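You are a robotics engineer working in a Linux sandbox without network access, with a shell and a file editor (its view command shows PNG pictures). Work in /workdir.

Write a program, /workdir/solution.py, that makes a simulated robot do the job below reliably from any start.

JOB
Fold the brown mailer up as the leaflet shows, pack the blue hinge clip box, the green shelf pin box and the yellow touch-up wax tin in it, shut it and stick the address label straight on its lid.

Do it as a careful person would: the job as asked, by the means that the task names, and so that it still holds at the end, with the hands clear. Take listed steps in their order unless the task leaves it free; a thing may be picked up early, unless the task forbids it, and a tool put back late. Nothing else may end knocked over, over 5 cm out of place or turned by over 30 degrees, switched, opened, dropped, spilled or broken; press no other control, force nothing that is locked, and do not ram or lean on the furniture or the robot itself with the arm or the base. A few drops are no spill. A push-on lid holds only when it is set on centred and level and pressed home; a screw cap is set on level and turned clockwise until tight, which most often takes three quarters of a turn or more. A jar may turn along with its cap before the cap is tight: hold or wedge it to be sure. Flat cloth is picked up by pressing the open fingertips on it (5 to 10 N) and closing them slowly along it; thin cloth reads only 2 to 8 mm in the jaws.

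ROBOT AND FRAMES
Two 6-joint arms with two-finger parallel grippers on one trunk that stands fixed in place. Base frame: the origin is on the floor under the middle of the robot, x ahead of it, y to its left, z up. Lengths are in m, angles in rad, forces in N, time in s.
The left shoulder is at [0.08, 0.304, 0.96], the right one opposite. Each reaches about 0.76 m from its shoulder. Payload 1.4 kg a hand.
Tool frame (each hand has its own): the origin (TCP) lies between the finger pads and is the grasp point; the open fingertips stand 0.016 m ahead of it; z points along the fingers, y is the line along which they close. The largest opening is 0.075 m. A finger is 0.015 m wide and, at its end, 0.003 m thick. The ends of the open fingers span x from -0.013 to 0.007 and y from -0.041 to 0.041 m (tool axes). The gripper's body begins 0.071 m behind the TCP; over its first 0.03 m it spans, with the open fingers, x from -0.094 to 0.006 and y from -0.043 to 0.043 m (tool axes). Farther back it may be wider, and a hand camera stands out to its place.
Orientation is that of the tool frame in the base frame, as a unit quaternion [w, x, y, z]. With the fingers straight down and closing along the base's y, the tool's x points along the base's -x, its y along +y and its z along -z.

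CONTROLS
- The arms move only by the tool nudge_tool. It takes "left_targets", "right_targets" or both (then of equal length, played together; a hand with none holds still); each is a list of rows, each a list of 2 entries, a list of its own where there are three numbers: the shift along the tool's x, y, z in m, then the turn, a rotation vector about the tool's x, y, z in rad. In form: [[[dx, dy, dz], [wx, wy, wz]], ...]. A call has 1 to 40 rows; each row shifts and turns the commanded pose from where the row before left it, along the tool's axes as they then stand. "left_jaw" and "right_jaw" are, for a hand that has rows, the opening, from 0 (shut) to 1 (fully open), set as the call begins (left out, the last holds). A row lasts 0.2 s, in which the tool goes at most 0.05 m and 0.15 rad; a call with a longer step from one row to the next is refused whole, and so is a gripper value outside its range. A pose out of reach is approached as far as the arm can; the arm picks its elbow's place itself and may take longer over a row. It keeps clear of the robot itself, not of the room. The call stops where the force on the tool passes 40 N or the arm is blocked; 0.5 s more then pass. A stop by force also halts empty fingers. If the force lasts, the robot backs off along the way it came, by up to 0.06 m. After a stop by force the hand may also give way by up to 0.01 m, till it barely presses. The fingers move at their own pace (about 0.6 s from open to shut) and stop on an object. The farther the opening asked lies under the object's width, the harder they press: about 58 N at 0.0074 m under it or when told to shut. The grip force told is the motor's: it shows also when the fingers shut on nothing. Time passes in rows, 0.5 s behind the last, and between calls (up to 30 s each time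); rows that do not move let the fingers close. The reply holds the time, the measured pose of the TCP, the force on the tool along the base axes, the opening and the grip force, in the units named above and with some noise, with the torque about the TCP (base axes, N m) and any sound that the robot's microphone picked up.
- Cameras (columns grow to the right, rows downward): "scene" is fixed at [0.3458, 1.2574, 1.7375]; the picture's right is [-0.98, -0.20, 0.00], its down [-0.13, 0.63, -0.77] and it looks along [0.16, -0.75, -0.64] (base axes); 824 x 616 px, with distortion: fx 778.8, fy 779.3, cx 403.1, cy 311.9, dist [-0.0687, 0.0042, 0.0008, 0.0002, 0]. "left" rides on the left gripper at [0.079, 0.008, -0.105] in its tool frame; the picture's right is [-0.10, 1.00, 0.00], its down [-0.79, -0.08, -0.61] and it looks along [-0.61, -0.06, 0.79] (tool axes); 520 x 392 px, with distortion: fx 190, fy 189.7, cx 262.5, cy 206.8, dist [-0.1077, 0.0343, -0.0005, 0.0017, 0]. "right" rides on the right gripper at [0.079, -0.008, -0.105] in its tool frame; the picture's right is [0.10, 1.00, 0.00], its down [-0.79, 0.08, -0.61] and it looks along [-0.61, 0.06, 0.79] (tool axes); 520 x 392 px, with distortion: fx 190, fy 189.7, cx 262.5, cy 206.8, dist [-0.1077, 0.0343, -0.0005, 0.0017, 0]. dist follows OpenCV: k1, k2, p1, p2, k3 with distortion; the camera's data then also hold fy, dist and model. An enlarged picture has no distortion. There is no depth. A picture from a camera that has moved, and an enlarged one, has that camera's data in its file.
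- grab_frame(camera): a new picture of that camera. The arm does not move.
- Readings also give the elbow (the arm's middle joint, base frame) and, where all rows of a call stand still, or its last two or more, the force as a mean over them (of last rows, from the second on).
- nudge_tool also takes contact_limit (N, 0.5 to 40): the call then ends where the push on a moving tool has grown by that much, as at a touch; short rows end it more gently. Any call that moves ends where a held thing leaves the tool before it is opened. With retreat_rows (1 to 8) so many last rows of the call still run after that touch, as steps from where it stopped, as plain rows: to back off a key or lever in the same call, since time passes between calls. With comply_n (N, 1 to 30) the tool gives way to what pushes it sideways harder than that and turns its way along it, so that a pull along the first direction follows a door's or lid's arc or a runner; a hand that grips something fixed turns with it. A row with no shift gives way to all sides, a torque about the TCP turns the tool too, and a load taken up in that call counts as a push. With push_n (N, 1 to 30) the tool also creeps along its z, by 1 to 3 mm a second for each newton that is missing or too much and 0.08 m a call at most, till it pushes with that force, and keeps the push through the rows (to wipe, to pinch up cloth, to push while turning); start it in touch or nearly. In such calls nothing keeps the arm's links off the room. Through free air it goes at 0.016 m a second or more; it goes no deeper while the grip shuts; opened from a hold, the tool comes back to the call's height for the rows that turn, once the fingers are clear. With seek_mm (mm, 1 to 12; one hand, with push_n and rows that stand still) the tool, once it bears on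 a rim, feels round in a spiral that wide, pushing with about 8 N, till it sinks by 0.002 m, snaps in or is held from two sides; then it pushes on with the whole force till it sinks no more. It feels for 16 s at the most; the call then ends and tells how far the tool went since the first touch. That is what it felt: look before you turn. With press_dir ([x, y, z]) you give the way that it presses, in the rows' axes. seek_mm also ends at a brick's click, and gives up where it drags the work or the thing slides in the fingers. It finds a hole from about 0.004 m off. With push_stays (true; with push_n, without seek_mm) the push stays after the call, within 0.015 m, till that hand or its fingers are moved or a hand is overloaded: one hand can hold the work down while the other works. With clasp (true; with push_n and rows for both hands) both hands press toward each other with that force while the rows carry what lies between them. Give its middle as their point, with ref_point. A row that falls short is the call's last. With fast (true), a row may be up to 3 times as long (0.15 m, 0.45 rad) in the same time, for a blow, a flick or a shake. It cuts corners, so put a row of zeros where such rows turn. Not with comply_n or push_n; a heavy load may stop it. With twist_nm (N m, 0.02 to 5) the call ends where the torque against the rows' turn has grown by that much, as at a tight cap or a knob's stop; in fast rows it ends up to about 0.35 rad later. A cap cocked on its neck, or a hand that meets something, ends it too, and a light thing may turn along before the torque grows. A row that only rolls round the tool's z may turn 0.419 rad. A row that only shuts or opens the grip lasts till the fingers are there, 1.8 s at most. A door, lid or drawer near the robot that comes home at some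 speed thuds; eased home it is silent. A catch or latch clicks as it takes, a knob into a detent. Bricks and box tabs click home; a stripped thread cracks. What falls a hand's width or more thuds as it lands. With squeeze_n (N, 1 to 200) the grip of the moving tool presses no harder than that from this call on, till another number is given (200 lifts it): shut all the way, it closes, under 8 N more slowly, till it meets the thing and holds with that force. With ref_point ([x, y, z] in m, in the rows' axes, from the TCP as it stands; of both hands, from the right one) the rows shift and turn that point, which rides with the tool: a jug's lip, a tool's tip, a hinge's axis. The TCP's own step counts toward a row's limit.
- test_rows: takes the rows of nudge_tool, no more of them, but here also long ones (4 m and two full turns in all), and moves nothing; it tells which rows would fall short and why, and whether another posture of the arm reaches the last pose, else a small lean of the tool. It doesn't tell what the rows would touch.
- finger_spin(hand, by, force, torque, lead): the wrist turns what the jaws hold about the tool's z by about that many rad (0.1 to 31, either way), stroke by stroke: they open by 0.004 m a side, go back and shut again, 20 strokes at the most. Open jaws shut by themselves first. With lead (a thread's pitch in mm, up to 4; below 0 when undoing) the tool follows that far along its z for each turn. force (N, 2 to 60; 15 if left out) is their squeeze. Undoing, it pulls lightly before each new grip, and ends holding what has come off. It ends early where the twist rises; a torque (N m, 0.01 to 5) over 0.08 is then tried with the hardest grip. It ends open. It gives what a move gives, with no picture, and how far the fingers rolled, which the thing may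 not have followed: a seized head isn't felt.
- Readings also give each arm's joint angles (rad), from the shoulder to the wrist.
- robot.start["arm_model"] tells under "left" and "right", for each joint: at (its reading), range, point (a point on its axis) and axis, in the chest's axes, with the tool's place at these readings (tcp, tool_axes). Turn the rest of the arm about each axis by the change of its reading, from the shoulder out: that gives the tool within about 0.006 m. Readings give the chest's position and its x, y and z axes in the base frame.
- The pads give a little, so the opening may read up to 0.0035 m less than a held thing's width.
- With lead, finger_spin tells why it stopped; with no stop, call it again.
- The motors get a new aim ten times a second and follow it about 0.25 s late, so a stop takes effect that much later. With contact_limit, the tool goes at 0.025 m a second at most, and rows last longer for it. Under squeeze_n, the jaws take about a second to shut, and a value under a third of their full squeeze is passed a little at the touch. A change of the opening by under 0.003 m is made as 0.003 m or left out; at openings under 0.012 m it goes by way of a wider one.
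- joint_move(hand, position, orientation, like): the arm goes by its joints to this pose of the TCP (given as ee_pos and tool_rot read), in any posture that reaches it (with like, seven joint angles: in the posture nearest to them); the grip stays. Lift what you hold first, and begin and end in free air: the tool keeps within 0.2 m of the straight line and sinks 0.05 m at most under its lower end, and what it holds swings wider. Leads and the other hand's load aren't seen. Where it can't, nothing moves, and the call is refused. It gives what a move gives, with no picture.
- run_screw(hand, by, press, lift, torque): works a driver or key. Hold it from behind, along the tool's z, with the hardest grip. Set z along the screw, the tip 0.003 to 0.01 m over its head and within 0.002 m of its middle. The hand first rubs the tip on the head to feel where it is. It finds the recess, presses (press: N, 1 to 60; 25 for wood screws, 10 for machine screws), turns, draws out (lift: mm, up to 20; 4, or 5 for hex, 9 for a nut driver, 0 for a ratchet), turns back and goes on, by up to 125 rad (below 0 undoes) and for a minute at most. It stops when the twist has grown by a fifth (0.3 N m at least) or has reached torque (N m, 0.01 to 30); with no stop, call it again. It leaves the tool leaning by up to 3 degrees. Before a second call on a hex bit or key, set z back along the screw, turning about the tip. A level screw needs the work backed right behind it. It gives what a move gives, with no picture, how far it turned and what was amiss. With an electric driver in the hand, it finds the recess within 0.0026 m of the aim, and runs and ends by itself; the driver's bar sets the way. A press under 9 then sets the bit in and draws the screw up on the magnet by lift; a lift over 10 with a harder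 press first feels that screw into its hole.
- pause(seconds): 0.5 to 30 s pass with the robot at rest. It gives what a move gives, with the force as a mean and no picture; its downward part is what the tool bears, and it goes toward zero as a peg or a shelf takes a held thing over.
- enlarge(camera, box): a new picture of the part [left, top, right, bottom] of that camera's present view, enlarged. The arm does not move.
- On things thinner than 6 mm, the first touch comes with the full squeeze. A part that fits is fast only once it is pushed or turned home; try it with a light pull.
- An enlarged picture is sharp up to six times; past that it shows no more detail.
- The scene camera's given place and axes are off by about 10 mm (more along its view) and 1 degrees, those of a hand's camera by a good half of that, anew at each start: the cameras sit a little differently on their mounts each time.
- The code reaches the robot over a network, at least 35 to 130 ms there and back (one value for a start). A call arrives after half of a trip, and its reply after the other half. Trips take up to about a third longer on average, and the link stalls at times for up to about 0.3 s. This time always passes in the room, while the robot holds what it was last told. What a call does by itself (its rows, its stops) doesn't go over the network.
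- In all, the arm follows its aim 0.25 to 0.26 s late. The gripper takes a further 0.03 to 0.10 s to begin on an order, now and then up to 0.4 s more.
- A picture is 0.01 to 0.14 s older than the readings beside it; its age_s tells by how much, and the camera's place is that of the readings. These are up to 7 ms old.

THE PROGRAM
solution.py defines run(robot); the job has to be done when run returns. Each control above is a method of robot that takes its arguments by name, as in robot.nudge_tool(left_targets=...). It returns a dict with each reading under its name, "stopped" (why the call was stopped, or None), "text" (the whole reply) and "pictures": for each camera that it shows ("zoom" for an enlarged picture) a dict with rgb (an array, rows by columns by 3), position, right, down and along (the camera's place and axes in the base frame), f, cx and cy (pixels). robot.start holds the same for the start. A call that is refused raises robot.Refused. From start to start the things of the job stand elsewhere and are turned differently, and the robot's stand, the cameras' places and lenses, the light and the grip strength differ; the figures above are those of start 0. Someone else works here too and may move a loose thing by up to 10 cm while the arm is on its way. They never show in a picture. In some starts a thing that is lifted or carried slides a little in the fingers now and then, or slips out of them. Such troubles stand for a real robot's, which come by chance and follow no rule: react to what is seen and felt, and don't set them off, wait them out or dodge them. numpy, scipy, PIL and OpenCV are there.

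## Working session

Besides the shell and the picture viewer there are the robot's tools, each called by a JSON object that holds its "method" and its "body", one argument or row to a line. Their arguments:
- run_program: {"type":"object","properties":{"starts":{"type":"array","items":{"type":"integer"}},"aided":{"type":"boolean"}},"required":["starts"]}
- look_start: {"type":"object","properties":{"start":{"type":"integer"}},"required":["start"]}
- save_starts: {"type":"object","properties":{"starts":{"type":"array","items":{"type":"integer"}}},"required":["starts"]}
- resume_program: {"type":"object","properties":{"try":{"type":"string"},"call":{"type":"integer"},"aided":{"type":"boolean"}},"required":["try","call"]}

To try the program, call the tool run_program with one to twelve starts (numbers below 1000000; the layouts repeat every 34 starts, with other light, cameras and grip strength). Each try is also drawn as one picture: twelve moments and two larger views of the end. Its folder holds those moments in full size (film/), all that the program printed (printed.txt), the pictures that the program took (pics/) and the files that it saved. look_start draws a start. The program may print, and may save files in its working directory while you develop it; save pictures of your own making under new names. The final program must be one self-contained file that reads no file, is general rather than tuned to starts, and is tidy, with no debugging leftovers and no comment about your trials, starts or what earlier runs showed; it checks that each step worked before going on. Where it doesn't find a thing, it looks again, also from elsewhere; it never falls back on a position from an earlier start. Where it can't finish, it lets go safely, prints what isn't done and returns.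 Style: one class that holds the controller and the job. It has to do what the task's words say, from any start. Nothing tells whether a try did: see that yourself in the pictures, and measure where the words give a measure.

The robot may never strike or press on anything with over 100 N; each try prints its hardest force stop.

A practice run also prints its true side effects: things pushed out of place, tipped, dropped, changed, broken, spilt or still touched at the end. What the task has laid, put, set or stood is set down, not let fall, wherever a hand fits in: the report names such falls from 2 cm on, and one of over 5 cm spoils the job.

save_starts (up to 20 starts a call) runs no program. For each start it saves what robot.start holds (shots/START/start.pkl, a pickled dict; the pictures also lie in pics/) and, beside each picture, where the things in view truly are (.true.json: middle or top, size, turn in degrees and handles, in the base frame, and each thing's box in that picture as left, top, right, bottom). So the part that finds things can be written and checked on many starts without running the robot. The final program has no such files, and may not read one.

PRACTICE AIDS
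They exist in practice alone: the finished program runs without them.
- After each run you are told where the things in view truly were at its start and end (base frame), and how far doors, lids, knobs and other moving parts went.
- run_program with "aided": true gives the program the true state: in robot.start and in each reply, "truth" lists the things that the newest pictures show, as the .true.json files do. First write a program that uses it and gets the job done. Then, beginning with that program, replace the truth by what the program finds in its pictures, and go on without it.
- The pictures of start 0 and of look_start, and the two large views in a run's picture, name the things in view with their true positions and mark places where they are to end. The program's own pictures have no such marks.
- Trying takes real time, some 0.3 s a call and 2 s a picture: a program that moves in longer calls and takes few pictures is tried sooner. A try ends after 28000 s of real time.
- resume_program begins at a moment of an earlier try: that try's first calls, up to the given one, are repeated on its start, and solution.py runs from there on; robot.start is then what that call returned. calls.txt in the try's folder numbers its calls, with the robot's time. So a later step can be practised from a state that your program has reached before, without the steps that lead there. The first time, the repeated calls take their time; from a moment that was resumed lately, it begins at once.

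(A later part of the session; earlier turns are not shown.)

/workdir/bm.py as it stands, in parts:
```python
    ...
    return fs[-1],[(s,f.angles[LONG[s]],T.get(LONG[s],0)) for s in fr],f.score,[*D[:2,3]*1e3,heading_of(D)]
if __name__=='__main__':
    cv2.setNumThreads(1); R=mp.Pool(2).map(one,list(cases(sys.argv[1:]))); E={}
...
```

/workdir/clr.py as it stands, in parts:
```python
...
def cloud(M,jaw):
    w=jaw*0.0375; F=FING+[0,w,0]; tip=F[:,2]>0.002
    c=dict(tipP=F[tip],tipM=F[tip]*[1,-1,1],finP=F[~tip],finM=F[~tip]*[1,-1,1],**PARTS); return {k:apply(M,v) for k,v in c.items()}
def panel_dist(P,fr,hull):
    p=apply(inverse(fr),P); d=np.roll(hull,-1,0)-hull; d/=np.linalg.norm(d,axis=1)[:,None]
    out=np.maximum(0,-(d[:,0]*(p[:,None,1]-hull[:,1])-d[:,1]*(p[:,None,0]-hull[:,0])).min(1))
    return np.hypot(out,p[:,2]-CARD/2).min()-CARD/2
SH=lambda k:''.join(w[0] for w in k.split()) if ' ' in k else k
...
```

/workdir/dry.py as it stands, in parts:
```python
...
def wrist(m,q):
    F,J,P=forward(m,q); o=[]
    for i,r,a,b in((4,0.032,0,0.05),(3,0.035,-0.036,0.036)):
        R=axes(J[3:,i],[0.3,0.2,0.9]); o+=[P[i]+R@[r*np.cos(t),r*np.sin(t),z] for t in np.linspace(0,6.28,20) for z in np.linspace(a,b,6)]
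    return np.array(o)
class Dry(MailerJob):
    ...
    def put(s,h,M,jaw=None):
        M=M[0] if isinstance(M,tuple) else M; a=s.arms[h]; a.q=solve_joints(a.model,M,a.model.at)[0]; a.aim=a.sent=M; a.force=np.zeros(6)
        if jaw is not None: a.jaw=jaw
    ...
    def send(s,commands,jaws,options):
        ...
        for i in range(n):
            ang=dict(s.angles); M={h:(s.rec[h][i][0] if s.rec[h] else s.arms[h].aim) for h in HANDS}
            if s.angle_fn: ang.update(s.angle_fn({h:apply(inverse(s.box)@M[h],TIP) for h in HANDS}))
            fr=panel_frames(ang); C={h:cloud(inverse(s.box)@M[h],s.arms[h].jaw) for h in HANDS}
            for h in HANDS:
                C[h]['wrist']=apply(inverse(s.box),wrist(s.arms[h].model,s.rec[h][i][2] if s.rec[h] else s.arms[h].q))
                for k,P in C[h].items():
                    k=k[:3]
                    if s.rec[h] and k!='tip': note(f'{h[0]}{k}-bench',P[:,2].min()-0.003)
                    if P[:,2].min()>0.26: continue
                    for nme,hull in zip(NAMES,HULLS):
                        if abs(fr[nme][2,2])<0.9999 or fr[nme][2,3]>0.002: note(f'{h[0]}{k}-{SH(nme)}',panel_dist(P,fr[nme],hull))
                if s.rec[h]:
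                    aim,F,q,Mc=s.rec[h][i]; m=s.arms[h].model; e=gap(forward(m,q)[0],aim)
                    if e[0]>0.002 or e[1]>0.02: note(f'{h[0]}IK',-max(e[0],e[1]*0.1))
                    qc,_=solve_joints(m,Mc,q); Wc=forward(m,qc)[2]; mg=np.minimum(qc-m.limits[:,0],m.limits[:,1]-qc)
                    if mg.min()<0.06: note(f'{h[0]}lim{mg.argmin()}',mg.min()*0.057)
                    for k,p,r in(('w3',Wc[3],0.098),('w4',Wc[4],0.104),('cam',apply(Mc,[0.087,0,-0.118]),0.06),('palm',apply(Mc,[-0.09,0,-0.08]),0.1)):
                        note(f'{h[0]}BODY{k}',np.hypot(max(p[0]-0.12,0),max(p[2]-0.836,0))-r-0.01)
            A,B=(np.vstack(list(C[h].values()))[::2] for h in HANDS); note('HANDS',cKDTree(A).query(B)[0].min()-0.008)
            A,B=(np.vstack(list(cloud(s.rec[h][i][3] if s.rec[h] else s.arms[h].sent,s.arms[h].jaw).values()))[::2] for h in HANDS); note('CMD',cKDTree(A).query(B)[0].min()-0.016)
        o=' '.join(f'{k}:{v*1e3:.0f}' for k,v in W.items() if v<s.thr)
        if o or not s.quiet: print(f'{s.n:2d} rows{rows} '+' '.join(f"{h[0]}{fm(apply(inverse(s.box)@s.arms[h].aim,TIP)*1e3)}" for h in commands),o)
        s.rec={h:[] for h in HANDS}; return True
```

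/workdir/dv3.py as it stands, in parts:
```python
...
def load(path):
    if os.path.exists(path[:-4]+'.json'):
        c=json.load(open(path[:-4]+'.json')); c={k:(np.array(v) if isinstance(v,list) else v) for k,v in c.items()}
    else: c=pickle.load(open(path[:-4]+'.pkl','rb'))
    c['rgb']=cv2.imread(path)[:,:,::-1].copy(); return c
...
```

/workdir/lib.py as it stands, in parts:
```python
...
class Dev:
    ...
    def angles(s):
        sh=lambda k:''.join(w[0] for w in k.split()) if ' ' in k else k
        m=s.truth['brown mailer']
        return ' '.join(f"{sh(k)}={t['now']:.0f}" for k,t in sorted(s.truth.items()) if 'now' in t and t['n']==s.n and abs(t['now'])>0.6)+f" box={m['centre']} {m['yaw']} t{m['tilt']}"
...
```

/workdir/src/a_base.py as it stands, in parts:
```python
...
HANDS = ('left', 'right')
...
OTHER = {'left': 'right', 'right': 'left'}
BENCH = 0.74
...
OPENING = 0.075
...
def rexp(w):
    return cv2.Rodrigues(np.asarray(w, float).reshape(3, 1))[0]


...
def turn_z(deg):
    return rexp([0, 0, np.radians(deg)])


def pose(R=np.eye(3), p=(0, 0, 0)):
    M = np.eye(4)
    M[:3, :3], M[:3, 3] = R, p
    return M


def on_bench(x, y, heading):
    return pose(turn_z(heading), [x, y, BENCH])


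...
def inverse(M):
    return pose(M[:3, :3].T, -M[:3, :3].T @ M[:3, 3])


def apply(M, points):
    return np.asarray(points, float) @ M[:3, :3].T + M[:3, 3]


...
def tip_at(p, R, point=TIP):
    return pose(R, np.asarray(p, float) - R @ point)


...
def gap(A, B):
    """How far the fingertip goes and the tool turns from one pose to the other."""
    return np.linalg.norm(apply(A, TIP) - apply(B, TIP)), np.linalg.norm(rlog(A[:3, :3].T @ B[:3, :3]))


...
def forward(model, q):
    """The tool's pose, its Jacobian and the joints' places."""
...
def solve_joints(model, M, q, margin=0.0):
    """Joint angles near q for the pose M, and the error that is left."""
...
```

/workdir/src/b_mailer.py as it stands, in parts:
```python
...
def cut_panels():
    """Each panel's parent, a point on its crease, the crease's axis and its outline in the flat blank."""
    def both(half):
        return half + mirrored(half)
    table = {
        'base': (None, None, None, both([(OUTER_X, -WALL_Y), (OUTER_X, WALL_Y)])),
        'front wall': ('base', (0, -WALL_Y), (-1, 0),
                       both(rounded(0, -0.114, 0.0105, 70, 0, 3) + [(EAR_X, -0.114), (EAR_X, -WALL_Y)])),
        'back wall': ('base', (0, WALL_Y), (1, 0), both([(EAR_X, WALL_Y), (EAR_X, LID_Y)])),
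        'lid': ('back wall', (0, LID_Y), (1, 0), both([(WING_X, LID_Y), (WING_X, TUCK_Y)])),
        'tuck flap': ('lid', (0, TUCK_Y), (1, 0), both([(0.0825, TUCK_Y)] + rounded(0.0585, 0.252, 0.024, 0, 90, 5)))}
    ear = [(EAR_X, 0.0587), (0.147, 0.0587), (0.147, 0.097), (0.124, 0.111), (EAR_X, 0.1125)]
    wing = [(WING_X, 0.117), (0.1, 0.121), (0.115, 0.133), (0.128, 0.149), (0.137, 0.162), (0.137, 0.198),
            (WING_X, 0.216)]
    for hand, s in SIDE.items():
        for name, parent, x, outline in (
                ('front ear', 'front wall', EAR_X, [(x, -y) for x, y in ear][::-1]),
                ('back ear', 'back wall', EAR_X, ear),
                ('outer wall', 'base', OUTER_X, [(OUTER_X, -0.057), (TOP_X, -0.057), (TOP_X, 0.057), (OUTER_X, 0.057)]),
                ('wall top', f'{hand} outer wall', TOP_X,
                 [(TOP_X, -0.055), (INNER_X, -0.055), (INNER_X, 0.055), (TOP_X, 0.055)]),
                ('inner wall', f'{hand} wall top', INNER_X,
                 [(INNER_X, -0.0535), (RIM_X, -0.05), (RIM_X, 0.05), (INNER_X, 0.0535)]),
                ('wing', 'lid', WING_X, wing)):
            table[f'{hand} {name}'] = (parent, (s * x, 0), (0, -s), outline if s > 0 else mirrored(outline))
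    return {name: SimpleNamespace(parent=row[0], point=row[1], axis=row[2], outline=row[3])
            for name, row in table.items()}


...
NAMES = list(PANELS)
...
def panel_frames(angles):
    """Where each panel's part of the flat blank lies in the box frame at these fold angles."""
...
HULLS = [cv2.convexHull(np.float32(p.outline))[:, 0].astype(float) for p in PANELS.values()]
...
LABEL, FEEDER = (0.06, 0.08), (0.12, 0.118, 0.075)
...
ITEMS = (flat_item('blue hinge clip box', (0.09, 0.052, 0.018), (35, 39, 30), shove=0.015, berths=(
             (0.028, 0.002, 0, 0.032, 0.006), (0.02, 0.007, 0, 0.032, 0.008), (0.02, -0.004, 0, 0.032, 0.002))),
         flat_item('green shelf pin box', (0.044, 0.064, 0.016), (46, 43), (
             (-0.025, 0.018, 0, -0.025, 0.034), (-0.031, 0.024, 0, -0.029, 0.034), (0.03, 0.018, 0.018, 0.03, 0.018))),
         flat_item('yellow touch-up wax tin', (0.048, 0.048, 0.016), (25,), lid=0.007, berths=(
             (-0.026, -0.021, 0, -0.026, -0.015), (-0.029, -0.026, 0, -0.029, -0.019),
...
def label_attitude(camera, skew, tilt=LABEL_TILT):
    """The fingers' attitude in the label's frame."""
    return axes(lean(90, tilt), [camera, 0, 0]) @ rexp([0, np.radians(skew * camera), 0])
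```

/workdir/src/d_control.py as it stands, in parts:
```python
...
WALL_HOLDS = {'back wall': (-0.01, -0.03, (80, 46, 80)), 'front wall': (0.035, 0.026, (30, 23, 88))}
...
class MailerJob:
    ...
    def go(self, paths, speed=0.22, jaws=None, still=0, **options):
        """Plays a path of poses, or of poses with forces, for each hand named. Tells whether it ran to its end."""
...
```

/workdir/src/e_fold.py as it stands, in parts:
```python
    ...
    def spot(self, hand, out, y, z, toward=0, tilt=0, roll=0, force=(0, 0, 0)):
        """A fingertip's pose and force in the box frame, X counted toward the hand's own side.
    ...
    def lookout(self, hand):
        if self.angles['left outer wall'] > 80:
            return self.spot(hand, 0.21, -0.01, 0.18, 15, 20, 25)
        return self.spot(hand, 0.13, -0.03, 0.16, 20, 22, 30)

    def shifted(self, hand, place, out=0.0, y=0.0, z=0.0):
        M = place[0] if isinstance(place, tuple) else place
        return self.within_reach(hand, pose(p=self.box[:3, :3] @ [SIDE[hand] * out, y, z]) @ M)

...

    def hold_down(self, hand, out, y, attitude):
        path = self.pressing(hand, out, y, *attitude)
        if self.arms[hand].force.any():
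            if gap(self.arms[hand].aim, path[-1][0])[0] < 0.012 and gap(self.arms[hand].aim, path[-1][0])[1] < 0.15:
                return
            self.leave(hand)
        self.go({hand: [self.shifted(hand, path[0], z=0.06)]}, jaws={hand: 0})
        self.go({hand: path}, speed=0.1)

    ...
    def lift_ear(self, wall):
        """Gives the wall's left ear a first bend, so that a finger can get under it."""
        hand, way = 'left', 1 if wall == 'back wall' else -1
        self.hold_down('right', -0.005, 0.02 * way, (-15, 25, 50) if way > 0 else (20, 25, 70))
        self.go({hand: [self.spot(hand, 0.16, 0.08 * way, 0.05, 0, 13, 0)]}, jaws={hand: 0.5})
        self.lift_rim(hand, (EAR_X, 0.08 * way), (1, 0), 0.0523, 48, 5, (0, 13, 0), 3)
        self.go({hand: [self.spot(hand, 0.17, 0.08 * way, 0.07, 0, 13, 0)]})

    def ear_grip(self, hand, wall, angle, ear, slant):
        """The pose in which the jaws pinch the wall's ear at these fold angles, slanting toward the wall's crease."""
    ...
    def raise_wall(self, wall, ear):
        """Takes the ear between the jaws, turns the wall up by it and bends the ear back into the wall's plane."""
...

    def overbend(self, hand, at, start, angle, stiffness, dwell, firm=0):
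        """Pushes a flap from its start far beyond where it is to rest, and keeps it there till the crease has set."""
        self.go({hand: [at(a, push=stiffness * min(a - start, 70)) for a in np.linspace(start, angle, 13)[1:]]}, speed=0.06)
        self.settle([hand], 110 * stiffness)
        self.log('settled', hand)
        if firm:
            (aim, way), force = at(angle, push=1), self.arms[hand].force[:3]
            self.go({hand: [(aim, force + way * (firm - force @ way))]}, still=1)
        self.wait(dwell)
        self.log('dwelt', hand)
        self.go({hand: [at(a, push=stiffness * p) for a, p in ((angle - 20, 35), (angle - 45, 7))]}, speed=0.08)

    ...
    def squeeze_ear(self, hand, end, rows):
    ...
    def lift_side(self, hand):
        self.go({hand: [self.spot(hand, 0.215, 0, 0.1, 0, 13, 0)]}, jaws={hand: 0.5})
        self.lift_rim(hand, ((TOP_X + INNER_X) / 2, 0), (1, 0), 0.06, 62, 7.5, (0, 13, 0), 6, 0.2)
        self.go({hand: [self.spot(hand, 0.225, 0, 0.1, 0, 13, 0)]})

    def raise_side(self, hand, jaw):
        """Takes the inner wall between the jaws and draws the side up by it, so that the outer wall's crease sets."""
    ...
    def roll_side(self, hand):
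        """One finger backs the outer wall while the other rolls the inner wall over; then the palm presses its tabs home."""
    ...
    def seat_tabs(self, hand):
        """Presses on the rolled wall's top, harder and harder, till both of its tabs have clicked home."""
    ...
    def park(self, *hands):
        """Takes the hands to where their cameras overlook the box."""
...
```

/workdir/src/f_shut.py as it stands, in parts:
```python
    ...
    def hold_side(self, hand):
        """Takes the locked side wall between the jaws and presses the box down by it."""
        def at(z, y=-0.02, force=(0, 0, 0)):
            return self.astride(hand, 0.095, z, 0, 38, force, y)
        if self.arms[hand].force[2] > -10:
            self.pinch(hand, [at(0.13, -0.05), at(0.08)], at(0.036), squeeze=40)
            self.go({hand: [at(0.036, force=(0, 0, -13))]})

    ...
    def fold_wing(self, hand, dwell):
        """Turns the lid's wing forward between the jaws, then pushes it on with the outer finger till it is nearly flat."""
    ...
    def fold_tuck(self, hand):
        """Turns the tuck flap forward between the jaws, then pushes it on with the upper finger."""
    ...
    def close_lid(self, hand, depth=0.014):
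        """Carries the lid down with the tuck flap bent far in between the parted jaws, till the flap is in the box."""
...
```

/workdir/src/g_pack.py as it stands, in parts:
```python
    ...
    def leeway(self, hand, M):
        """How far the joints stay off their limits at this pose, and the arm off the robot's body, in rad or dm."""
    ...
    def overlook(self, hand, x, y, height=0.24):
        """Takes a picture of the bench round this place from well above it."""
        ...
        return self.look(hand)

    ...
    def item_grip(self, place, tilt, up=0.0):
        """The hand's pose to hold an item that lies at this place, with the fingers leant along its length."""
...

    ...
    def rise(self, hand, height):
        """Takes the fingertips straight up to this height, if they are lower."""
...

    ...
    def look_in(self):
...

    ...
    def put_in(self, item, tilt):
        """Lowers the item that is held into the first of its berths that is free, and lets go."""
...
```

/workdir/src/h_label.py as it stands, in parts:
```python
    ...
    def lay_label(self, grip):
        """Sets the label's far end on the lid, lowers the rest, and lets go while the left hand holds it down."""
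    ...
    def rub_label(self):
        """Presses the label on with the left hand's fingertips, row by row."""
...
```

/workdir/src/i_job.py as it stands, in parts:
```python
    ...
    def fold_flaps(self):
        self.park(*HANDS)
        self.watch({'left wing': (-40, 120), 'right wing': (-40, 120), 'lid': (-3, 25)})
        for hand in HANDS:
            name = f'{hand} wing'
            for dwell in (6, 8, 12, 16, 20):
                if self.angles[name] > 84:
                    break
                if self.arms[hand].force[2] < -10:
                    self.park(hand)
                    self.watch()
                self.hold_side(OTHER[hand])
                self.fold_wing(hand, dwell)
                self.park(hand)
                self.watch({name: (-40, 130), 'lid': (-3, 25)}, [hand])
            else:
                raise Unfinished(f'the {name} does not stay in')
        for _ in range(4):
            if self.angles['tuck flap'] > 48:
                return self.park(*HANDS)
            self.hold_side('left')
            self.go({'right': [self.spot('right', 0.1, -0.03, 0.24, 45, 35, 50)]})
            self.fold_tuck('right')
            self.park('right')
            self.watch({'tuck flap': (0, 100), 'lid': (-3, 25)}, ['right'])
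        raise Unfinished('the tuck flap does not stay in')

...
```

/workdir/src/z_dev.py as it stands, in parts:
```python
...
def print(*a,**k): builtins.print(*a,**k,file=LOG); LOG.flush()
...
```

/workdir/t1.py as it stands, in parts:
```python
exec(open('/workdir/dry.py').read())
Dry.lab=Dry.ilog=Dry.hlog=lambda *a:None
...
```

```bash
cd /workdir; cat > dry2.py <<'E'
exec(open('/workdir/dry.py').read())
import inspect,json
def forearm(m,q):
    F,J,P=forward(m,q); ax=J[3:,2]; d=P[3]-P[2]; L=np.linalg.norm(d); u=rexp(ax*np.arctan2(0.06,0.245))@(d/L); n=np.cross(u,ax)
    a=P[3]-0.245*u; o=[]
    for s in np.arange(-0.02,0.23,0.008):
        for t in np.linspace(-0.026,0.026,6):
            for e in (-0.026,0.026): o+=[a+s*u+t*n+e*ax,a+s*u+e*n+t*ax]
    return np.array(o)
def body(m,q,jaw):
    M=forward(m,q)[0]; c=cloud(M,jaw); o={'fin':np.vstack([c[k] for k in('tipP','tipM','finP','finM')])[::3]}
    o.update({k:c[k][::2] for k in('palm','motor','cam')}); o['wri']=wrist(m,q); o['fore']=forearm(m,q); return o
class Whole(Dry):
    """reports per routine: clearances between arms (true & commanded), to bench, feeder, robot body, IK"""
    def __init__(s,*a,**k):
        s.W={}; s.feeder=None; s.panels=True; super().__init__(*a,**k)
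    def watch(s,*a,**k): pass
    def lab(s,*a): pass
    lab2=ilog=lab
    def pinches(s,h): return s.arms[h].jaw==0 and s.arms[h].force[2]>-15
    def holds(s,i): return True
    def descend(s,h,aims): s.go({h:aims}); return np.zeros(3)
    def send(s,commands,jaws,options):
        s.n+=1; st=[f for f in inspect.stack(0) if f.function not in('send','go','follow')]; tag=st[0].function+(f'<{st[1].function}' if st[0].function in('pinch','let_go','leave','park','unpress','hold_down','overbend','descend') else '')
        for h in jaws: s.arms[h].jaw=jaws[h]
        for h,c in commands[-1].items(): s.arms[h].sent=c
        n=max(len(r) for r in s.rec.values())
        def note(k,v,thr):
            if v<thr: s.W.setdefault(tag,{}); s.W[tag][k]=min(s.W[tag].get(k,9),v)
        for i in sorted({*range(0,n,2),n-1}):
            T,C={},{}
            for h in HANDS:
                a=s.arms[h]; m=a.model; aim,F,q,Mc=s.rec[h][i] if s.rec[h] else (a.aim,a.force,a.q,a.sent); qc=solve_joints(m,Mc,q)[0]
                T[h],C[h]=body(m,q,a.jaw),body(m,qc,a.jaw)
                if not s.rec[h]: continue
                e=gap(forward(m,q)[0],aim); note(f'{h[0]}IK',-max(e[0],e[1]*0.1),-0.002)
                mg=np.minimum(qc-m.limits[:,0],m.limits[:,1]-qc); note(f'{h[0]}lim{mg.argmin()}',mg.min()*0.057,0.002)
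                Wc=forward(m,qc)[2]
                for k,p,r in(('w3',Wc[3],0.098),('w4',Wc[4],0.104),('cam',apply(Mc,[0.087,0,-0.118]),0.06),('palm',apply(Mc,[-0.09,0,-0.08]),0.1)):
                    note(f'{h[0]}BODY{k}',np.hypot(max(p[0]-0.12,0),max(p[2]-0.836,0))-r,0.008)
                fr=panel_frames(s.angles)
                for k,P in T[h].items():
                    if k!='fin': note(f'{h[0]}{k}-bench',P[:,2].min()-BENCH,0.01)
                    if s.feeder is not None:
                        note(f'{h[0]}{k}-feeder',np.linalg.norm(np.maximum(np.abs(apply(inverse(s.feeder),P))-np.array(FEEDER)*[.5,.5,1],0),axis=1).min(),0.008)
                    if s.panels and k!='fin' and P[:,2].min()<BENCH+0.25:
                        B=apply(inverse(s.box),P)
                        for nme,hull in zip(NAMES,HULLS):
                            if abs(fr[nme][2,2])<0.9999 or fr[nme][2,3]>0.002: note(f'{h[0]}{k}-{SH(nme)}',panel_dist(B,fr[nme],hull),0.004)
            for S,lab,thr in((T,'',0.025),(C,'cmd:',0.018)):
                trees={k:cKDTree(P) for k,P in S['left'].items()}
                for k,t in trees.items():
                    for k2,P in S['right'].items(): note(f'{lab}L{k}/R{k2}',t.query(P,distance_upper_bound=0.03)[0].min(),thr)
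        s.rec={h:[] for h in HANDS}; return True
    def report(s,head=''):
        for tag,w in s.W.items(): print(f'  {head} {tag}:',' '.join(f'{k}={v*1e3:.0f}' for k,v in w.items()))
        s.W={}
    def home(s):
        for h in HANDS: s.put(h,s.lookout(h),0.5)
UPW={'back wall':88,'front wall':88}
EARS={**UPW,**{f'{h} {e} ear':88 for h in HANDS for e in('front','back')}}
def side(h): return {f'{h} outer wall':90,f'{h} wall top':88,f'{h} inner wall':92}
SIDES={**EARS,**side('left'),**side('right')}
FLAPS={**SIDES,'left wing':90,'right wing':90,'tuck flap':60}
SHUT={**FLAPS,'lid':91,'tuck flap':90}
def op(name,x,y,h,grip=(1,0,50)):
    D=Whole(x,y,h,dict(back={},front={'back wall':85},lears=UPW,rears=UPW,rside=EARS,lside={**EARS,**side('right')},pack=SIDES,wings=SIDES,tuck={**SIDES,'left wing':90,'right wing':90},lid=FLAPS,label=SHUT)[name]); D.home()
    if name in('back','front'):
        w=name+' wall'; e=f'left {name} ear'; D.lift_ear(w); D.park('left'); D.hold_down('right',*WALL_HOLDS[w]); D.raise_wall(w,e); D.park('left'); D.raise_wall(w,e); D.park('left')
        (D.push_back_wall if name=='back' else D.push_front_wall)(); D.park(*HANDS)
    if name in('lears','rears'):
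        a='left' if name[0]=='l' else 'right'
        for end in('back','front'): D.hold_down(OTHER[a],0.045,0,(10,23,88)); D.squeeze_ear(a,end,6); D.park(a)
        D.park(*HANDS)
    if name in('lside','rside'):
        a='left' if name[0]=='l' else 'right'; D.hold_down(OTHER[a],0.015,-0.01,(60,29,0)); D.lift_side(a); D.raise_side(a,0.7); D.park(a); D.roll_side(a); D.angles.update(side(a)); D.park(a); D.park(*HANDS); D.seat_tabs(a); D.park(a)
    if name=='pack':
        for it in ITEMS:
            D.put('left',D.item_grip(on_bench(0.45,0.42,10),it.tilts[0],0.03),it.size[1]/OPENING); D.put_in(it,it.tilts[0]); D.look_in(); D.rise('left',0.14); D.overlook('left',0.45,0.42)
    if name=='wings':
        for a in HANDS: D.park(*HANDS); D.hold_side(OTHER[a]); D.fold_wing(a,5); D.park(a)
        D.park(*HANDS)
    if name=='tuck':
        D.hold_side('left'); D.go({'right':[D.spot('right',0.1,-0.03,0.24,45,35,50)]}); D.fold_tuck('right'); D.park('right'); D.park(*HANDS)
    if name=='lid':
        D.go({'left':[D.spot('left',0.25,-0.01,0.16,20,22,30)],'right':[D.spot('right',0.1,-0.03,0.24,45,35,50)]}); D.panels=False; D.close_lid('right'); D.angles=SHUT; D.park(*HANDS)
    if name=='label':
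        D.put('right',pose(turn_z(0),[0.42,-0.27,0.925])@tip_at([0,0,0],turn_z(-90-(50 if grip[0]<0 else 0))@label_attitude(*grip)),0); D.lay_label(grip); D.rub_label(); D.park(*HANDS)
    return D
if __name__=='__main__' and len(__import__('sys').argv)>1:
    import sys
    for spec in sys.argv[1:]:
        n,x,y,h,*g=spec.split(','); print(spec); op(n,float(x),float(y),float(h),*([tuple(map(int,g))] if g else [])).report()
E
time python3 dry2.py tuck,.44,-.02,-70 tuck,.44,.03,-70 tuck,.44,-.02,-88 tuck,.44,.1,-88 front,.415,.03,-85 back,.415,.09,-81 back,.415,-.02,-88
```

```text
tuck,.44,-.02,-70
   fold_tuck: Lwri/Rpalm=1 Lwri/Rfin=1 cmd:Lwri/Rfin=2 cmd:Lwri/Rpalm=3
tuck,.44,.03,-70
   fold_tuck: Lwri/Rpalm=1 Lwri/Rfin=0 cmd:Lwri/Rfin=3 cmd:Lwri/Rpalm=5
tuck,.44,-.02,-88
   fold_tuck: Lwri/Rpalm=3 Lwri/Rfin=2 cmd:Lwri/Rfin=11
tuck,.44,.1,-88
   fold_tuck: Lwri/Rpalm=21 Lwri/Rfin=14
front,.415,.03,-85
   lift_rim: Lfin/Rfin=17 Lfin/Rpalm=13 Lpalm/Rpalm=22
   raise_wall: lpalm-bench=7
   overbend<push_front_wall: Lfin/Rpalm=12
   push_front_wall: Lfin/Rpalm=17
back,.415,.09,-81
   raise_wall: lcam-bench=8 lIK=-26 llim3=1 lpalm-lw=-1
   push_back_wall: lpalm-lw=-1
   overbend<push_back_wall: lpalm-lw=-1
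back,.415,-.02,-88
   lift_rim: Lfin/Rpalm=22
   raise_wall: lcam-bench=8 llim3=0 lIK=-32 llim2=0 lpalm-lw=-1
   push_back_wall: lpalm-lw=-1
   overbend<push_back_wall: lpalm-lw=-1
real	0m23.495s
user	0m23.606s
sys	0m0.056s
```

```bash
cd /workdir; for f in runs/079_start{1,2,3,12,17,19,30} runs/078_start*; do echo "=== $f"; sed -n '/== dragged/,/== walls/p' $f/log.txt | grep -E 'track|dwelt|settled|stopped|leant' | sed -E 's/ (tip|err|F)\[[^]]*\]//g; s/\| *$//; s/ (lw|lid|rbe|rfe|row|low|rw|tf|liw|lwt)=[-0-9]+//g; s/track [0-9.]+ n[0-9]+/T/; s/ l f[0-9]+//; s/dbox\[[^]]*\]//; s/^ *[0-9]+ //' | cut -c1-60 | tr '\n' ';' | sed -E 's/ +/ /g'; echo; done
```

```text
=== runs/079_start1
T bw:-1 lbe:9 | ;T bw:-1 lbe:21 | ;dwelt ;T bw:-0 lbe:12 | lbe=20 ;dwelt bw=101 lbe=-10 tilt2;T bw:54 lbe:0 | bw=53 lbe=3 ;settled bw=144 lbe=-23 ;dwelt bw=149 lbe=-36 ;T bw:87 lbe:-10 | bw=88 lbe=-10 ;T fw:0 lfe:19 | ; !! 156 the right forearm leant on something, up to 9 N;dwelt bw=84 fw=98 lfe=-8 ;T fw:57 lfe:3 | fw=56 lfe=5 ;settled fw=145 lfe=-25 ;dwelt fw=148 lfe=-33 ;T fw:88 lfe:-10 | fw=88 lfe=-11 ;
=== runs/079_start2
T bw:-0 lbe:13 | ;dwelt bw=98 lbe=-11 tilt1;T bw:52 lbe:4 | bw=51 lbe=3 ; !! 147 the left forearm leant on something, up to 6 N;settled bw=142 lbe=-17 ;dwelt bw=147 lbe=-28 ;T bw:87 lbe:-9 | bw=87 lbe=-8 ;T fw:3 lfe:17 | ; !! 176 the right forearm leant on something, up to 4 N;dwelt bw=84 fw=98 lfe=-10 ; !! 187 stopped in row 1 (right hand): the force on the to;T fw:57 lfe:2 | fw=57 lfe=4 ;settled fw=146 lfe=-27 ;dwelt fw=148 lfe=-35 ;T fw:90 lfe:-13 | fw=89 lfe=-13 ;
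=== runs/079_start3
T bw:-1 lbe:12 | ;dwelt bw=100 lbe=-9 tilt3;T bw:53 lbe:4 | bw=53 lbe=4 ;settled bw=142 lbe=-18 ;dwelt bw=147 lbe=-28 ;T bw:86 lbe:-8 | bw=87 lbe=-8 ;T fw:4 lfe:15 | ; !! 145 the right forearm leant on something, up to 7 N;dwelt bw=84 fw=98 lfe=-9 ;T fw:57 lfe:3 | fw=57 lfe=2 ;settled fw=143 lfe=-20 ;dwelt fw=147 lfe=-29 ;T fw:88 lfe:-8 | fw=88 lfe=-8 ;
=== runs/079_start12
T bw:-1 lbe:2 | ;T bw:-1 lbe:19 | ;dwelt bw=97 fw=2 lbe=-11 tilt2;T bw:49 lbe:4 | bw=50 lbe=6 ;settled bw=142 lbe=-19 ;dwelt bw=148 lbe=-32 ;T bw:86 lbe:-5 | bw=87 lbe=-6 ;T fw:1 lfe:18 | ; !! 170 the right forearm leant on something, up to 8 N;dwelt bw=84 fw=99 lfe=-9 ;T fw:58 lfe:3 | fw=58 lfe=2 ; !! 187 stopped in row 21 (right hand): the force on the t;settled bw=82 fw=101 lfe=0 ;dwelt ;T fw:64 lfe:2 | fw=62 lfe=2 ;settled fw=142 lfe=-17 ;dwelt fw=146 lfe=-27 ;T fw:86 lfe:-5 | fw=87 lfe=-5 ;
=== runs/079_start17
T bw:-1 lbe:9 | ;T bw:-1 lbe:23 | ;dwelt lbe=29 ;T bw:-0 lbe:17 | lbe=22 ;dwelt bw=98 lbe=-10 tilt1;T bw:51 lbe:7 | bw=52 lbe=8 ; !! 160 the left forearm leant on something, up to 43 N | ;dwelt bw=65 lbe=32 ;T bw:51 lbe:11 | bw=51 lbe=9 ;dwelt bw=96 lbe=-11 ;T bw:51 lbe:2 | bw=51 lbe=3 ; !! 186 the left forearm leant on something, up to 9 N;settled bw=144 lbe=-22 ;dwelt bw=148 lbe=-34 ;T bw:87 lbe:-5 | bw=88 lbe=-6 ;T fw:1 lfe:18 | ; !! 215 the right forearm leant on something, up to 8 N;dwelt bw=83 fw=98 lfe=-10 ;T fw:58 lfe:1 | fw=57 lfe=4 ;settled fw=146 lfe=-28 ;dwelt fw=149 lfe=-39 ;T fw:89 lfe:-18 | fw=89 lfe=-18 ;
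=== runs/079_start19
T bw:-0 lbe:16 | ;dwelt bw=99 lbe=-6 tilt2;T bw:52 lbe:5 | bw=52 lbe=7 ;settled bw=96 lbe=21 ;dwelt ;T bw:51 lbe:6 | bw=52 lbe=7 ;settled bw=144 lbe=-22 ;dwelt bw=148 lbe=-33 ;T bw:86 lbe:-10 | bw=88 lbe=-11 ;T fw:0 lfe:19 | ; !! 168 the right forearm leant on something, up to 6 N;dwelt bw=84 fw=99 lfe=-12 ;T fw:57 lfe:-1 | fw=57 lfe=1 ;settled fw=146 lfe=-28 ;dwelt ;T fw:88 lfe:-8 | fw=87 lfe=-7 ;
=== runs/079_start30
T bw:-1 lbe:7 | ;T bw:-1 lbe:20 | ;dwelt bw=99 fw=2 lbe=-8 tilt3;T bw:53 lbe:6 | bw=52 lbe=8 ; !! 114 stopped in row 8 (left hand): the arm was blocked;;dwelt bw=99 lbe=-8 tilt1;T bw:50 lbe:1 | bw=53 lbe=8 ;settled bw=141 lbe=-14 ;dwelt bw=146 lbe=-27 ;T bw:85 lbe:-4 | bw=86 lbe=-3 ;settled bw=143 lbe=-21 ;dwelt bw=146 lbe=-28 ;T bw:86 lbe:-4 | bw=87 lbe=-3 ;T fw:1 lfe:19 | ;dwelt bw=83 fw=98 lfe=-10 ;T fw:57 lfe:1 | fw=57 lfe=3 ;settled fw=145 lfe=-24 ;dwelt fw=148 lfe=-35 ;T fw:88 lfe:-12 | fw=89 lfe=-12 ;
=== runs/078_start1
T bw:-1 lbe:12 | ;dwelt l bw=99 lbe=-11 tilt1;T bw:54 lbe:3 | bw=53 lbe=3 ;settled l bw=142 lbe=-17 ;dwelt l lbe=-19 ;T bw:83 lbe:-3 | bw=83 lbe=-2 ;T fw:-0 lfe:4 | ;T fw:2 lfe:16 | ;dwelt l fw=98 lfe=-9 ;T fw:58 lfe:2 | fw=57 lfe=4 ;settled l fw=142 lfe=-17 ;dwelt l ;T fw:82 lfe:5 | fw=84 lfe=-3 ;
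=== runs/078_start2
T bw:-1 lbe:8 | ;T bw:-1 lbe:21 | ;dwelt l lbe=20 ;T bw:-0 lbe:16 | ;dwelt l bw=100 lbe=-10 ;T bw:53 lbe:7 | bw=53 lbe=4 ;dwelt l bw=97 lbe=-12 ;T bw:51 lbe:6 | bw=53 lbe=2 ; !! 194 the left forearm leant on something, up to 9 N;settled l bw=143 lbe=-19 ;dwelt l lbe=-22 ;T bw:83 lbe:-5 | bw=84 lbe=-3 ;T fw:2 lfe:17 | ;dwelt l fw=98 lfe=-10 ;T fw:58 lfe:1 | fw=57 lfe=3 ;settled l fw=142 lfe=-18 ;dwelt l ;T fw:89 lfe:1 | fw=84 lfe=-2 ;
=== runs/078_start3
T bw:-1 lbe:-1 | ;T bw:-1 lbe:15 | ;dwelt l bw=100 lbe=-9 tilt3;T bw:53 lbe:2 | bw=53 lbe=4 ;settled l bw=142 lbe=-18 ;dwelt l ;T bw:83 lbe:-3 | bw=83 lbe=-2 ;T fw:3 lfe:16 | ;dwelt l fw=98 lfe=-9 ; !! 184 stopped in row 1 (right hand): the force on the to;T fw:57 lfe:1 | fw=56 lfe=2 ;settled l fw=141 lfe=-16 ;dwelt l ;T fw:89 lfe:-1 | fw=84 lfe=-2 ;
=== runs/078_start32
T bw:-1 lbe:4 | ;T bw:-1 lbe:20 | ;dwelt l bw=100 lbe=-10 tilt2;T bw:53 lbe:3 | bw=53 lbe=6 ;settled l bw=142 lbe=-18 ;dwelt l lbe=-20 ;T bw:83 lbe:-3 | bw=83 lbe=-3 ;T fw:0 lfe:6 | ;T fw:-0 lfe:18 | ;dwelt l fw=98 lfe=-9 ;T fw:58 lfe:2 | fw=57 lfe=1 ;settled l fw=143 lfe=-20 ;dwelt l ;T fw:81 lfe:2 | fw=85 lfe=-2 ;
=== runs/078_start5
T bw:-1 lbe:9 | ;T bw:-1 lbe:20 | ;dwelt l bw=100 lbe=-10 tilt2;T bw:53 lbe:3 | bw=54 lbe=6 ;settled l bw=143 lbe=-20 ;dwelt l lbe=-23 ;T bw:82 lbe:-2 | bw=84 lbe=-3 ;T fw:-0 lfe:21 | ;dwelt l bw=82 fw=98 lfe=-9 ;T fw:57 lfe:2 | fw=57 lfe=2 ;settled l fw=140 lfe=-13 ;dwelt l lfe=-15 ;T fw:63 lfe:5 | fw=83 lfe=-3 ;settled l fw=146 lfe=-28 ;dwelt l ;T fw:86 lfe:-5 | fw=87 lfe=-6 ;
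=== runs/078_start8
T bw:-1 lbe:-2 | ;T bw:-1 lbe:5 | ;T bw:-0 lbe:17 | ;dwelt l bw=100 lbe=-9 tilt2;T bw:53 lbe:10 | bw=53 lbe=6 ;dwelt l bw=97 lbe=-12 ;T bw:54 lbe:-0 | bw=53 lbe=2 ;settled l bw=142 lbe=-17 ;dwelt l ;T bw:83 lbe:-4 | bw=83 lbe=-3 ;T fw:1 lfe:18 | ;dwelt l fw=99 lfe=-9 ;T fw:58 lfe:-0 | fw=57 lfe=1 ;settled l fw=144 lfe=-23 ;dwelt l ;T fw:54 lfe:3 | fw=86 lfe=-3 ;settled l fw=145 lfe=-26 ;dwelt l ;T fw:50 lfe:3 | fw=87 lfe=-5 ;settled l fw=146 lfe=-27 ;dwelt l ;T fw:51 lfe:1 | fw=87 lfe=-7 ;settled l fw=146 lfe=-27 ;dwelt l ;T fw:52 lfe:1 | fw=87 lfe=-7 ;settled l fw=146 lfe=-26 ;dwelt l ;T fw:50 lfe:2 | fw=87 lfe=-7 ;settled l fw=146 lfe=-27 ;dwelt l ;T fw:52 lfe:2 | fw=87 lfe=-7 ;settled l fw=146 lfe=-26 ;dwelt l ;T fw:50 lfe:2 | fw=87 lfe=-7 ;
```

```bash
cd /workdir; cat > t12.py <<'E'
exec(open('dry2.py').read().split("if __name__")[0])
for y in (-0.02,0.05,0.12):
    D=Whole(0.415,y,-87+70*y)
    for w,us in (('back wall',[(98,-13,39),(98,-20,39),(98,-20,30),(98,-20,20),(94,-20,30),(66,2,37),(52,12,37),(52,12,25),(52,12,12),(52,12,0)]),('front wall',[(100,-11,50),(100,-18,50),(100,-18,42),(57,10,55),(57,10,45)])):
        o=[]
        for u in us:
            M=D.ear_grip('left',w,*u); B=body(D.arms['left'].model,solve_joints(D.arms['left'].model,M,D.arms['left'].model.at)[0],0); z=min(P[:,2].min() for k,P in B.items())-BENCH
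            o.append(f"{u}:{D.leeway('left',M):.2f}/{D.leeway('left',D.shifted('left',M@pose(p=[0,0,-0.04]),0,0,0)) :.2f}/z{z*1e3:.0f}")
        print(y,w,' '.join(o))
E
python3 t12.py
```

```text
-0.02 back wall (98, -13, 39):0.41/0.30/z21 (98, -20, 39):0.23/0.13/z21 (98, -20, 30):0.10/-0.03/z5 (98, -20, 20):-1.00/-1.00/z-20 (94, -20, 30):0.09/-0.04/z2 (66, 2, 37):0.46/0.26/z11 (52, 12, 37):0.29/0.14/z20 (52, 12, 25):0.35/0.35/z1 (52, 12, 12):0.21/0.18/z-26 (52, 12, 0):0.16/0.08/z-48
-0.02 front wall (100, -11, 50):-1.00/-0.00/z16 (100, -18, 50):-1.00/-1.00/z19 (100, -18, 42):-1.00/-1.00/z6 (57, 10, 55):0.32/0.24/z18 (57, 10, 45):0.38/0.33/z2
0.05 back wall (98, -13, 39):0.27/0.15/z21 (98, -20, 39):0.10/-0.01/z21 (98, -20, 30):-0.06/-1.00/z5 (98, -20, 20):-1.00/-1.00/z-18 (94, -20, 30):-0.06/-1.00/z2 (66, 2, 37):0.42/0.22/z11 (52, 12, 37):0.33/0.14/z20 (52, 12, 25):0.36/0.37/z1 (52, 12, 12):0.18/0.18/z-26 (52, 12, 0):0.08/0.02/z-48
0.05 front wall (100, -11, 50):0.06/0.19/z16 (100, -18, 50):-1.00/0.01/z19 (100, -18, 42):-1.00/0.06/z5 (57, 10, 55):0.21/0.16/z18 (57, 10, 45):0.30/0.28/z2
0.12 back wall (98, -13, 39):0.11/-0.01/z21 (98, -20, 39):-0.05/-1.00/z21 (98, -20, 30):-1.00/-1.00/z7 (98, -20, 20):-1.00/-1.00/z-15 (94, -20, 30):-1.00/-1.00/z3 (66, 2, 37):0.33/0.13/z11 (52, 12, 37):0.25/0.06/z20 (52, 12, 25):0.38/0.21/z1 (52, 12, 12):0.18/0.22/z-26 (52, 12, 0):0.02/0.03/z-48
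0.12 front wall (100, -11, 50):0.28/0.40/z16 (100, -18, 50):0.10/0.24/z19 (100, -18, 42):0.15/0.29/z5 (57, 10, 55):0.19/0.17/z18 (57, 10, 45):0.31/0.33/z2
```

```bash
cd /workdir; cat > jumps.py <<'E'
import sys,glob,pickle,numpy as np
for d in sorted(sum((glob.glob(f'/workdir/runs/{a}') for a in sys.argv[1:]),[])):
    last={}; o=[]
    for f in sorted(glob.glob(d+'/p*.pkl'),key=lambda f:int(f.split('/')[-1][1:].split('_')[0])):
        p=pickle.load(open(f,'rb'))
        for k,t in p['truth'].items():
            if 'now' in t or k=='address label' or t['n']!=p['n']: continue
            c=np.array(t['centre'])
            if k in last and np.linalg.norm(c-last[k][0])>0.02: o.append(f"{k.split()[0][:3]}@{last[k][1]}-{p['n']}:{np.round((c-last[k][0])[:2]*1e3).astype(int).tolist()}")
            last[k]=(c,p['n'])
    print(d.split('/')[-1],' '.join(o).replace(', ',','))
E
python3 jumps.py '079_*' '078_*'; grep -h '==' runs/079_start30/log.txt | tr '\n' ' '
```

```text
== room call 59 t=79 == dragged call 70 t=92 == walls call 198 t=380 == ears call 273 t=530 == rside call 323 t=618 == sides call 405 t=764 Traceback (most recent call last):
  File "/workdir/jumps.py", line 8, in <module>
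    c=np.array(t['centre'])
               ~^^^^^^^^^^
KeyError: 'centre'
```

```bash
cd /workdir; sed -i "s/if 'now' in t or/if 'now' in t or 'centre' not in t or/" jumps.py; python3 jumps.py '079_*' '078_*'
```

```text
078_start1 gre@37-47:[-43,95] yel@52-63:[25,26] bro@112-118:[62,-78] bro@246-256:[5,143]
078_start2 blu@33-43:[60,45] yel@48-59:[117,90] gre@92-104:[73,368] bro@107-113:[-13,43] bro@280-290:[0,104] bro@317-327:[-1,62] bro@397-407:[18,-202]
078_start3 blu@33-45:[49,120] gre@50-61:[24,225] bro@64-70:[-12,23] bro@230-240:[-4,144] bro@334-344:[21,-169] blu@402-409:[-115,-232] blu@410-412:[32,-217] blu@412-424:[17,-11] gre@432-441:[55,-255] gre@442-444:[46,-166] gre@444-459:[18,9] yel@469-480:[-26,-2] yel@488-495:[-203,-227] yel@496-498:[8,-163] yel@498-515:[15,3] bro@584-600:[-19,-12] blu@584-600:[-27,-14] gre@584-600:[-12,-17]
078_start32 gre@33-45:[-99,107] yel@50-59:[11,76] bro@208-218:[-4,134] bro@282-292:[18,-119] blu@335-341:[-105,-201] blu@342-344:[27,-216] blu@344-357:[21,-13] gre@365-372:[12,-208] gre@373-375:[43,-164] gre@375-388:[24,1] yel@396-403:[-182,-149] yel@404-406:[5,-168] yel@406-421:[15,1]
078_start5 blu@33-43:[-77,90] bro@46-50:[-40,12] bro@190-200:[-6,73] bro@263-273:[2,-65] blu@331-341:[-55,-192] blu@342-344:[32,-218] blu@344-361:[15,-8] gre@369-376:[-157,-242] gre@377-379:[48,-166] gre@379-393:[19,2] yel@403-416:[-69,81] yel@422-424:[-71,-17] yel@429-437:[-133,-138] yel@438-440:[19,-160] yel@440-456:[51,326] yel@461-470:[-46,-161] yel@471-473:[-2,-165] yel@473-487:[40,325] yel@492-500:[-37,-159] yel@501-503:[-4,-165] yel@503-521:[32,324] yel@526-535:[-29,-159] yel@536-538:[-2,-166] yel@538-556:[14,3] bro@655-668:[-24,-7] blu@655-668:[-25,-7] gre@655-668:[-20,-10] bro@680-682:[-30,67] blu@680-682:[-29,67] gre@680-682:[-30,68] yel@680-682:[-30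,68] bro@682-702:[28,5] gre@682-702:[36,-10] yel@682-702:[41,15]
078_start8 blu@37-49:[37,-8] gre@54-65:[-10,204] bro@68-72:[-21,-43]
079_start1 gre@37-47:[-44,95] yel@52-61:[29,28] bro@64-68:[63,-77] bro@208-218:[5,147] bro@311-321:[23,-146] blu@385-394:[-68,-312] blu@395-397:[94,-200] blu@397-407:[20,-9] gre@414-422:[53,-309] gre@423-425:[94,-141] gre@425-436:[19,7] yel@443-451:[-158,-195] yel@452-454:[59,-155] yel@454-466:[11,5] yel@579-603:[-20,-2]
079_start12 gre@33-45:[-22,74] blu@48-50:[-11,89] blu@55-68:[-14,53] yel@73-84:[57,124] bro@184-198:[29,-4] bro@244-254:[-25,144] bro@330-340:[19,-153] blu@431-437:[-116,-273] blu@438-440:[100,-195] blu@440-452:[15,-13] gre@459-465:[-229,-210] gre@466-468:[98,-139] gre@468-481:[21,5] yel@488-496:[-20,-239] yel@497-499:[61,-151] yel@499-512:[8,0] bro@595-598:[-92,94] blu@595-598:[-98,97] gre@595-598:[-77,83] yel@595-598:[-67,147] bro@599-602:[-52,-25] blu@599-602:[-55,-27] gre@599-602:[-49,-27] yel@599-602:[-46,-26] bro@603-606:[14,-36] blu@603-606:[14,-36] gre@603-606:[14,-36] yel@603-606:[14,-36] bro@607-610:[-35,92] blu@607-610:[-35,92] gre@607-610:[-35,92] yel@607-610:[-35,92]
079_start17 yel@33-43:[13,47] blu@48-58:[146,190] bro@61-67:[34,-47] bro@268-278:[9,108] bro@314-324:[2,50] bro@364-374:[18,-152] blu@438-446:[-53,-277] blu@447-449:[93,-197] blu@449-460:[16,-13] gre@467-477:[57,-10] gre@485-492:[-4,-260] gre@493-495:[91,-143] gre@495-508:[21,7] lea@58-513:[34,0] yel@515-524:[-158,-193] yel@525-527:[53,-154] yel@527-538:[12,4]
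079_start19 blu@33-42:[76,26] gre@47-58:[-39,225] bro@61-67:[31,-17] bro@120-132:[-23,-16] bro@231-241:[-34,88] bro@249-259:[14,21] bro@306-316:[-17,40] bro@324-334:[55,38] bro@413-423:[10,-159] blu@487-493:[-94,-290] blu@494-496:[85,-201] blu@496-508:[14,-12] gre@515-525:[0,-357] gre@526-528:[88,-146] gre@528-540:[19,7] yel@547-553:[-190,-223] yel@554-556:[53,-158] yel@556-565:[7,3]
079_start2 blu@33-43:[66,44] yel@48-60:[115,79] gre@81-92:[70,357] bro@95-99:[-13,40] bro@234-244:[0,104] bro@280-290:[2,58] bro@330-340:[17,-215] blu@386-396:[-93,-341] blu@397-399:[91,-198] blu@399-411:[18,-7] gre@418-426:[-39,-414] gre@427-429:[93,-143] gre@429-441:[21,6] lea@92-443:[8,52] yel@448-455:[-151,-257] yel@456-458:[59,-154] yel@458-471:[10,5] bro@561-564:[-94,95] blu@561-564:[-103,95] gre@561-564:[-79,84] yel@561-564:[-76,108] bro@565-568:[-53,-27] blu@565-568:[-56,-30] gre@565-568:[-50,-30] yel@565-568:[-49,-27] bro@569-572:[16,-38] blu@569-572:[15,-37] gre@569-572:[15,-37] yel@569-572:[15,-38] bro@573-576:[-39,90] blu@573-576:[-39,90] gre@573-576:[-38,90] yel@573-576:[-39,90]
079_start3 blu@33-44:[49,118] gre@49-59:[24,223] bro@62-68:[-12,22] bro@198-208:[-10,141] bro@283-293:[24,-170] blu@356-358:[-40,-55] blu@363-370:[-130,-200] blu@371-373:[99,-194] blu@373-388:[13,-11] gre@395-405:[6,-281] gre@406-408:[96,-138] gre@408-419:[19,5] yel@426-437:[-27,-3] yel@445-453:[-257,-255] yel@454-456:[69,-141] yel@456-466:[11,1] gre@511-532:[-5,7] bro@532-557:[-27,-14] blu@532-557:[-29,-16] gre@532-557:[-20,-18] yel@532-557:[-17,-8]
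079_start30 yel@33-42:[-1,22] blu@49-59:[-26,97] bro@62-66:[30,-18] bro@227-237:[-1,149] bro@312-322:[19,-131] bro@374-385:[23,-67] blu@414-420:[-219,-280] blu@421-423:[71,-208] blu@423-438:[16,-10] bro@449-454:[-116,481] blu@449-454:[-117,487] gre@449-454:[8,24] bro@485-491:[12,-223] blu@485-491:[26,-276] blu@492-495:[-35,6] blu@496-499:[9,-39] blu@500-503:[-21,98]
079_start9 blu@33-43:[139,120] gre@48-59:[85,115]
```

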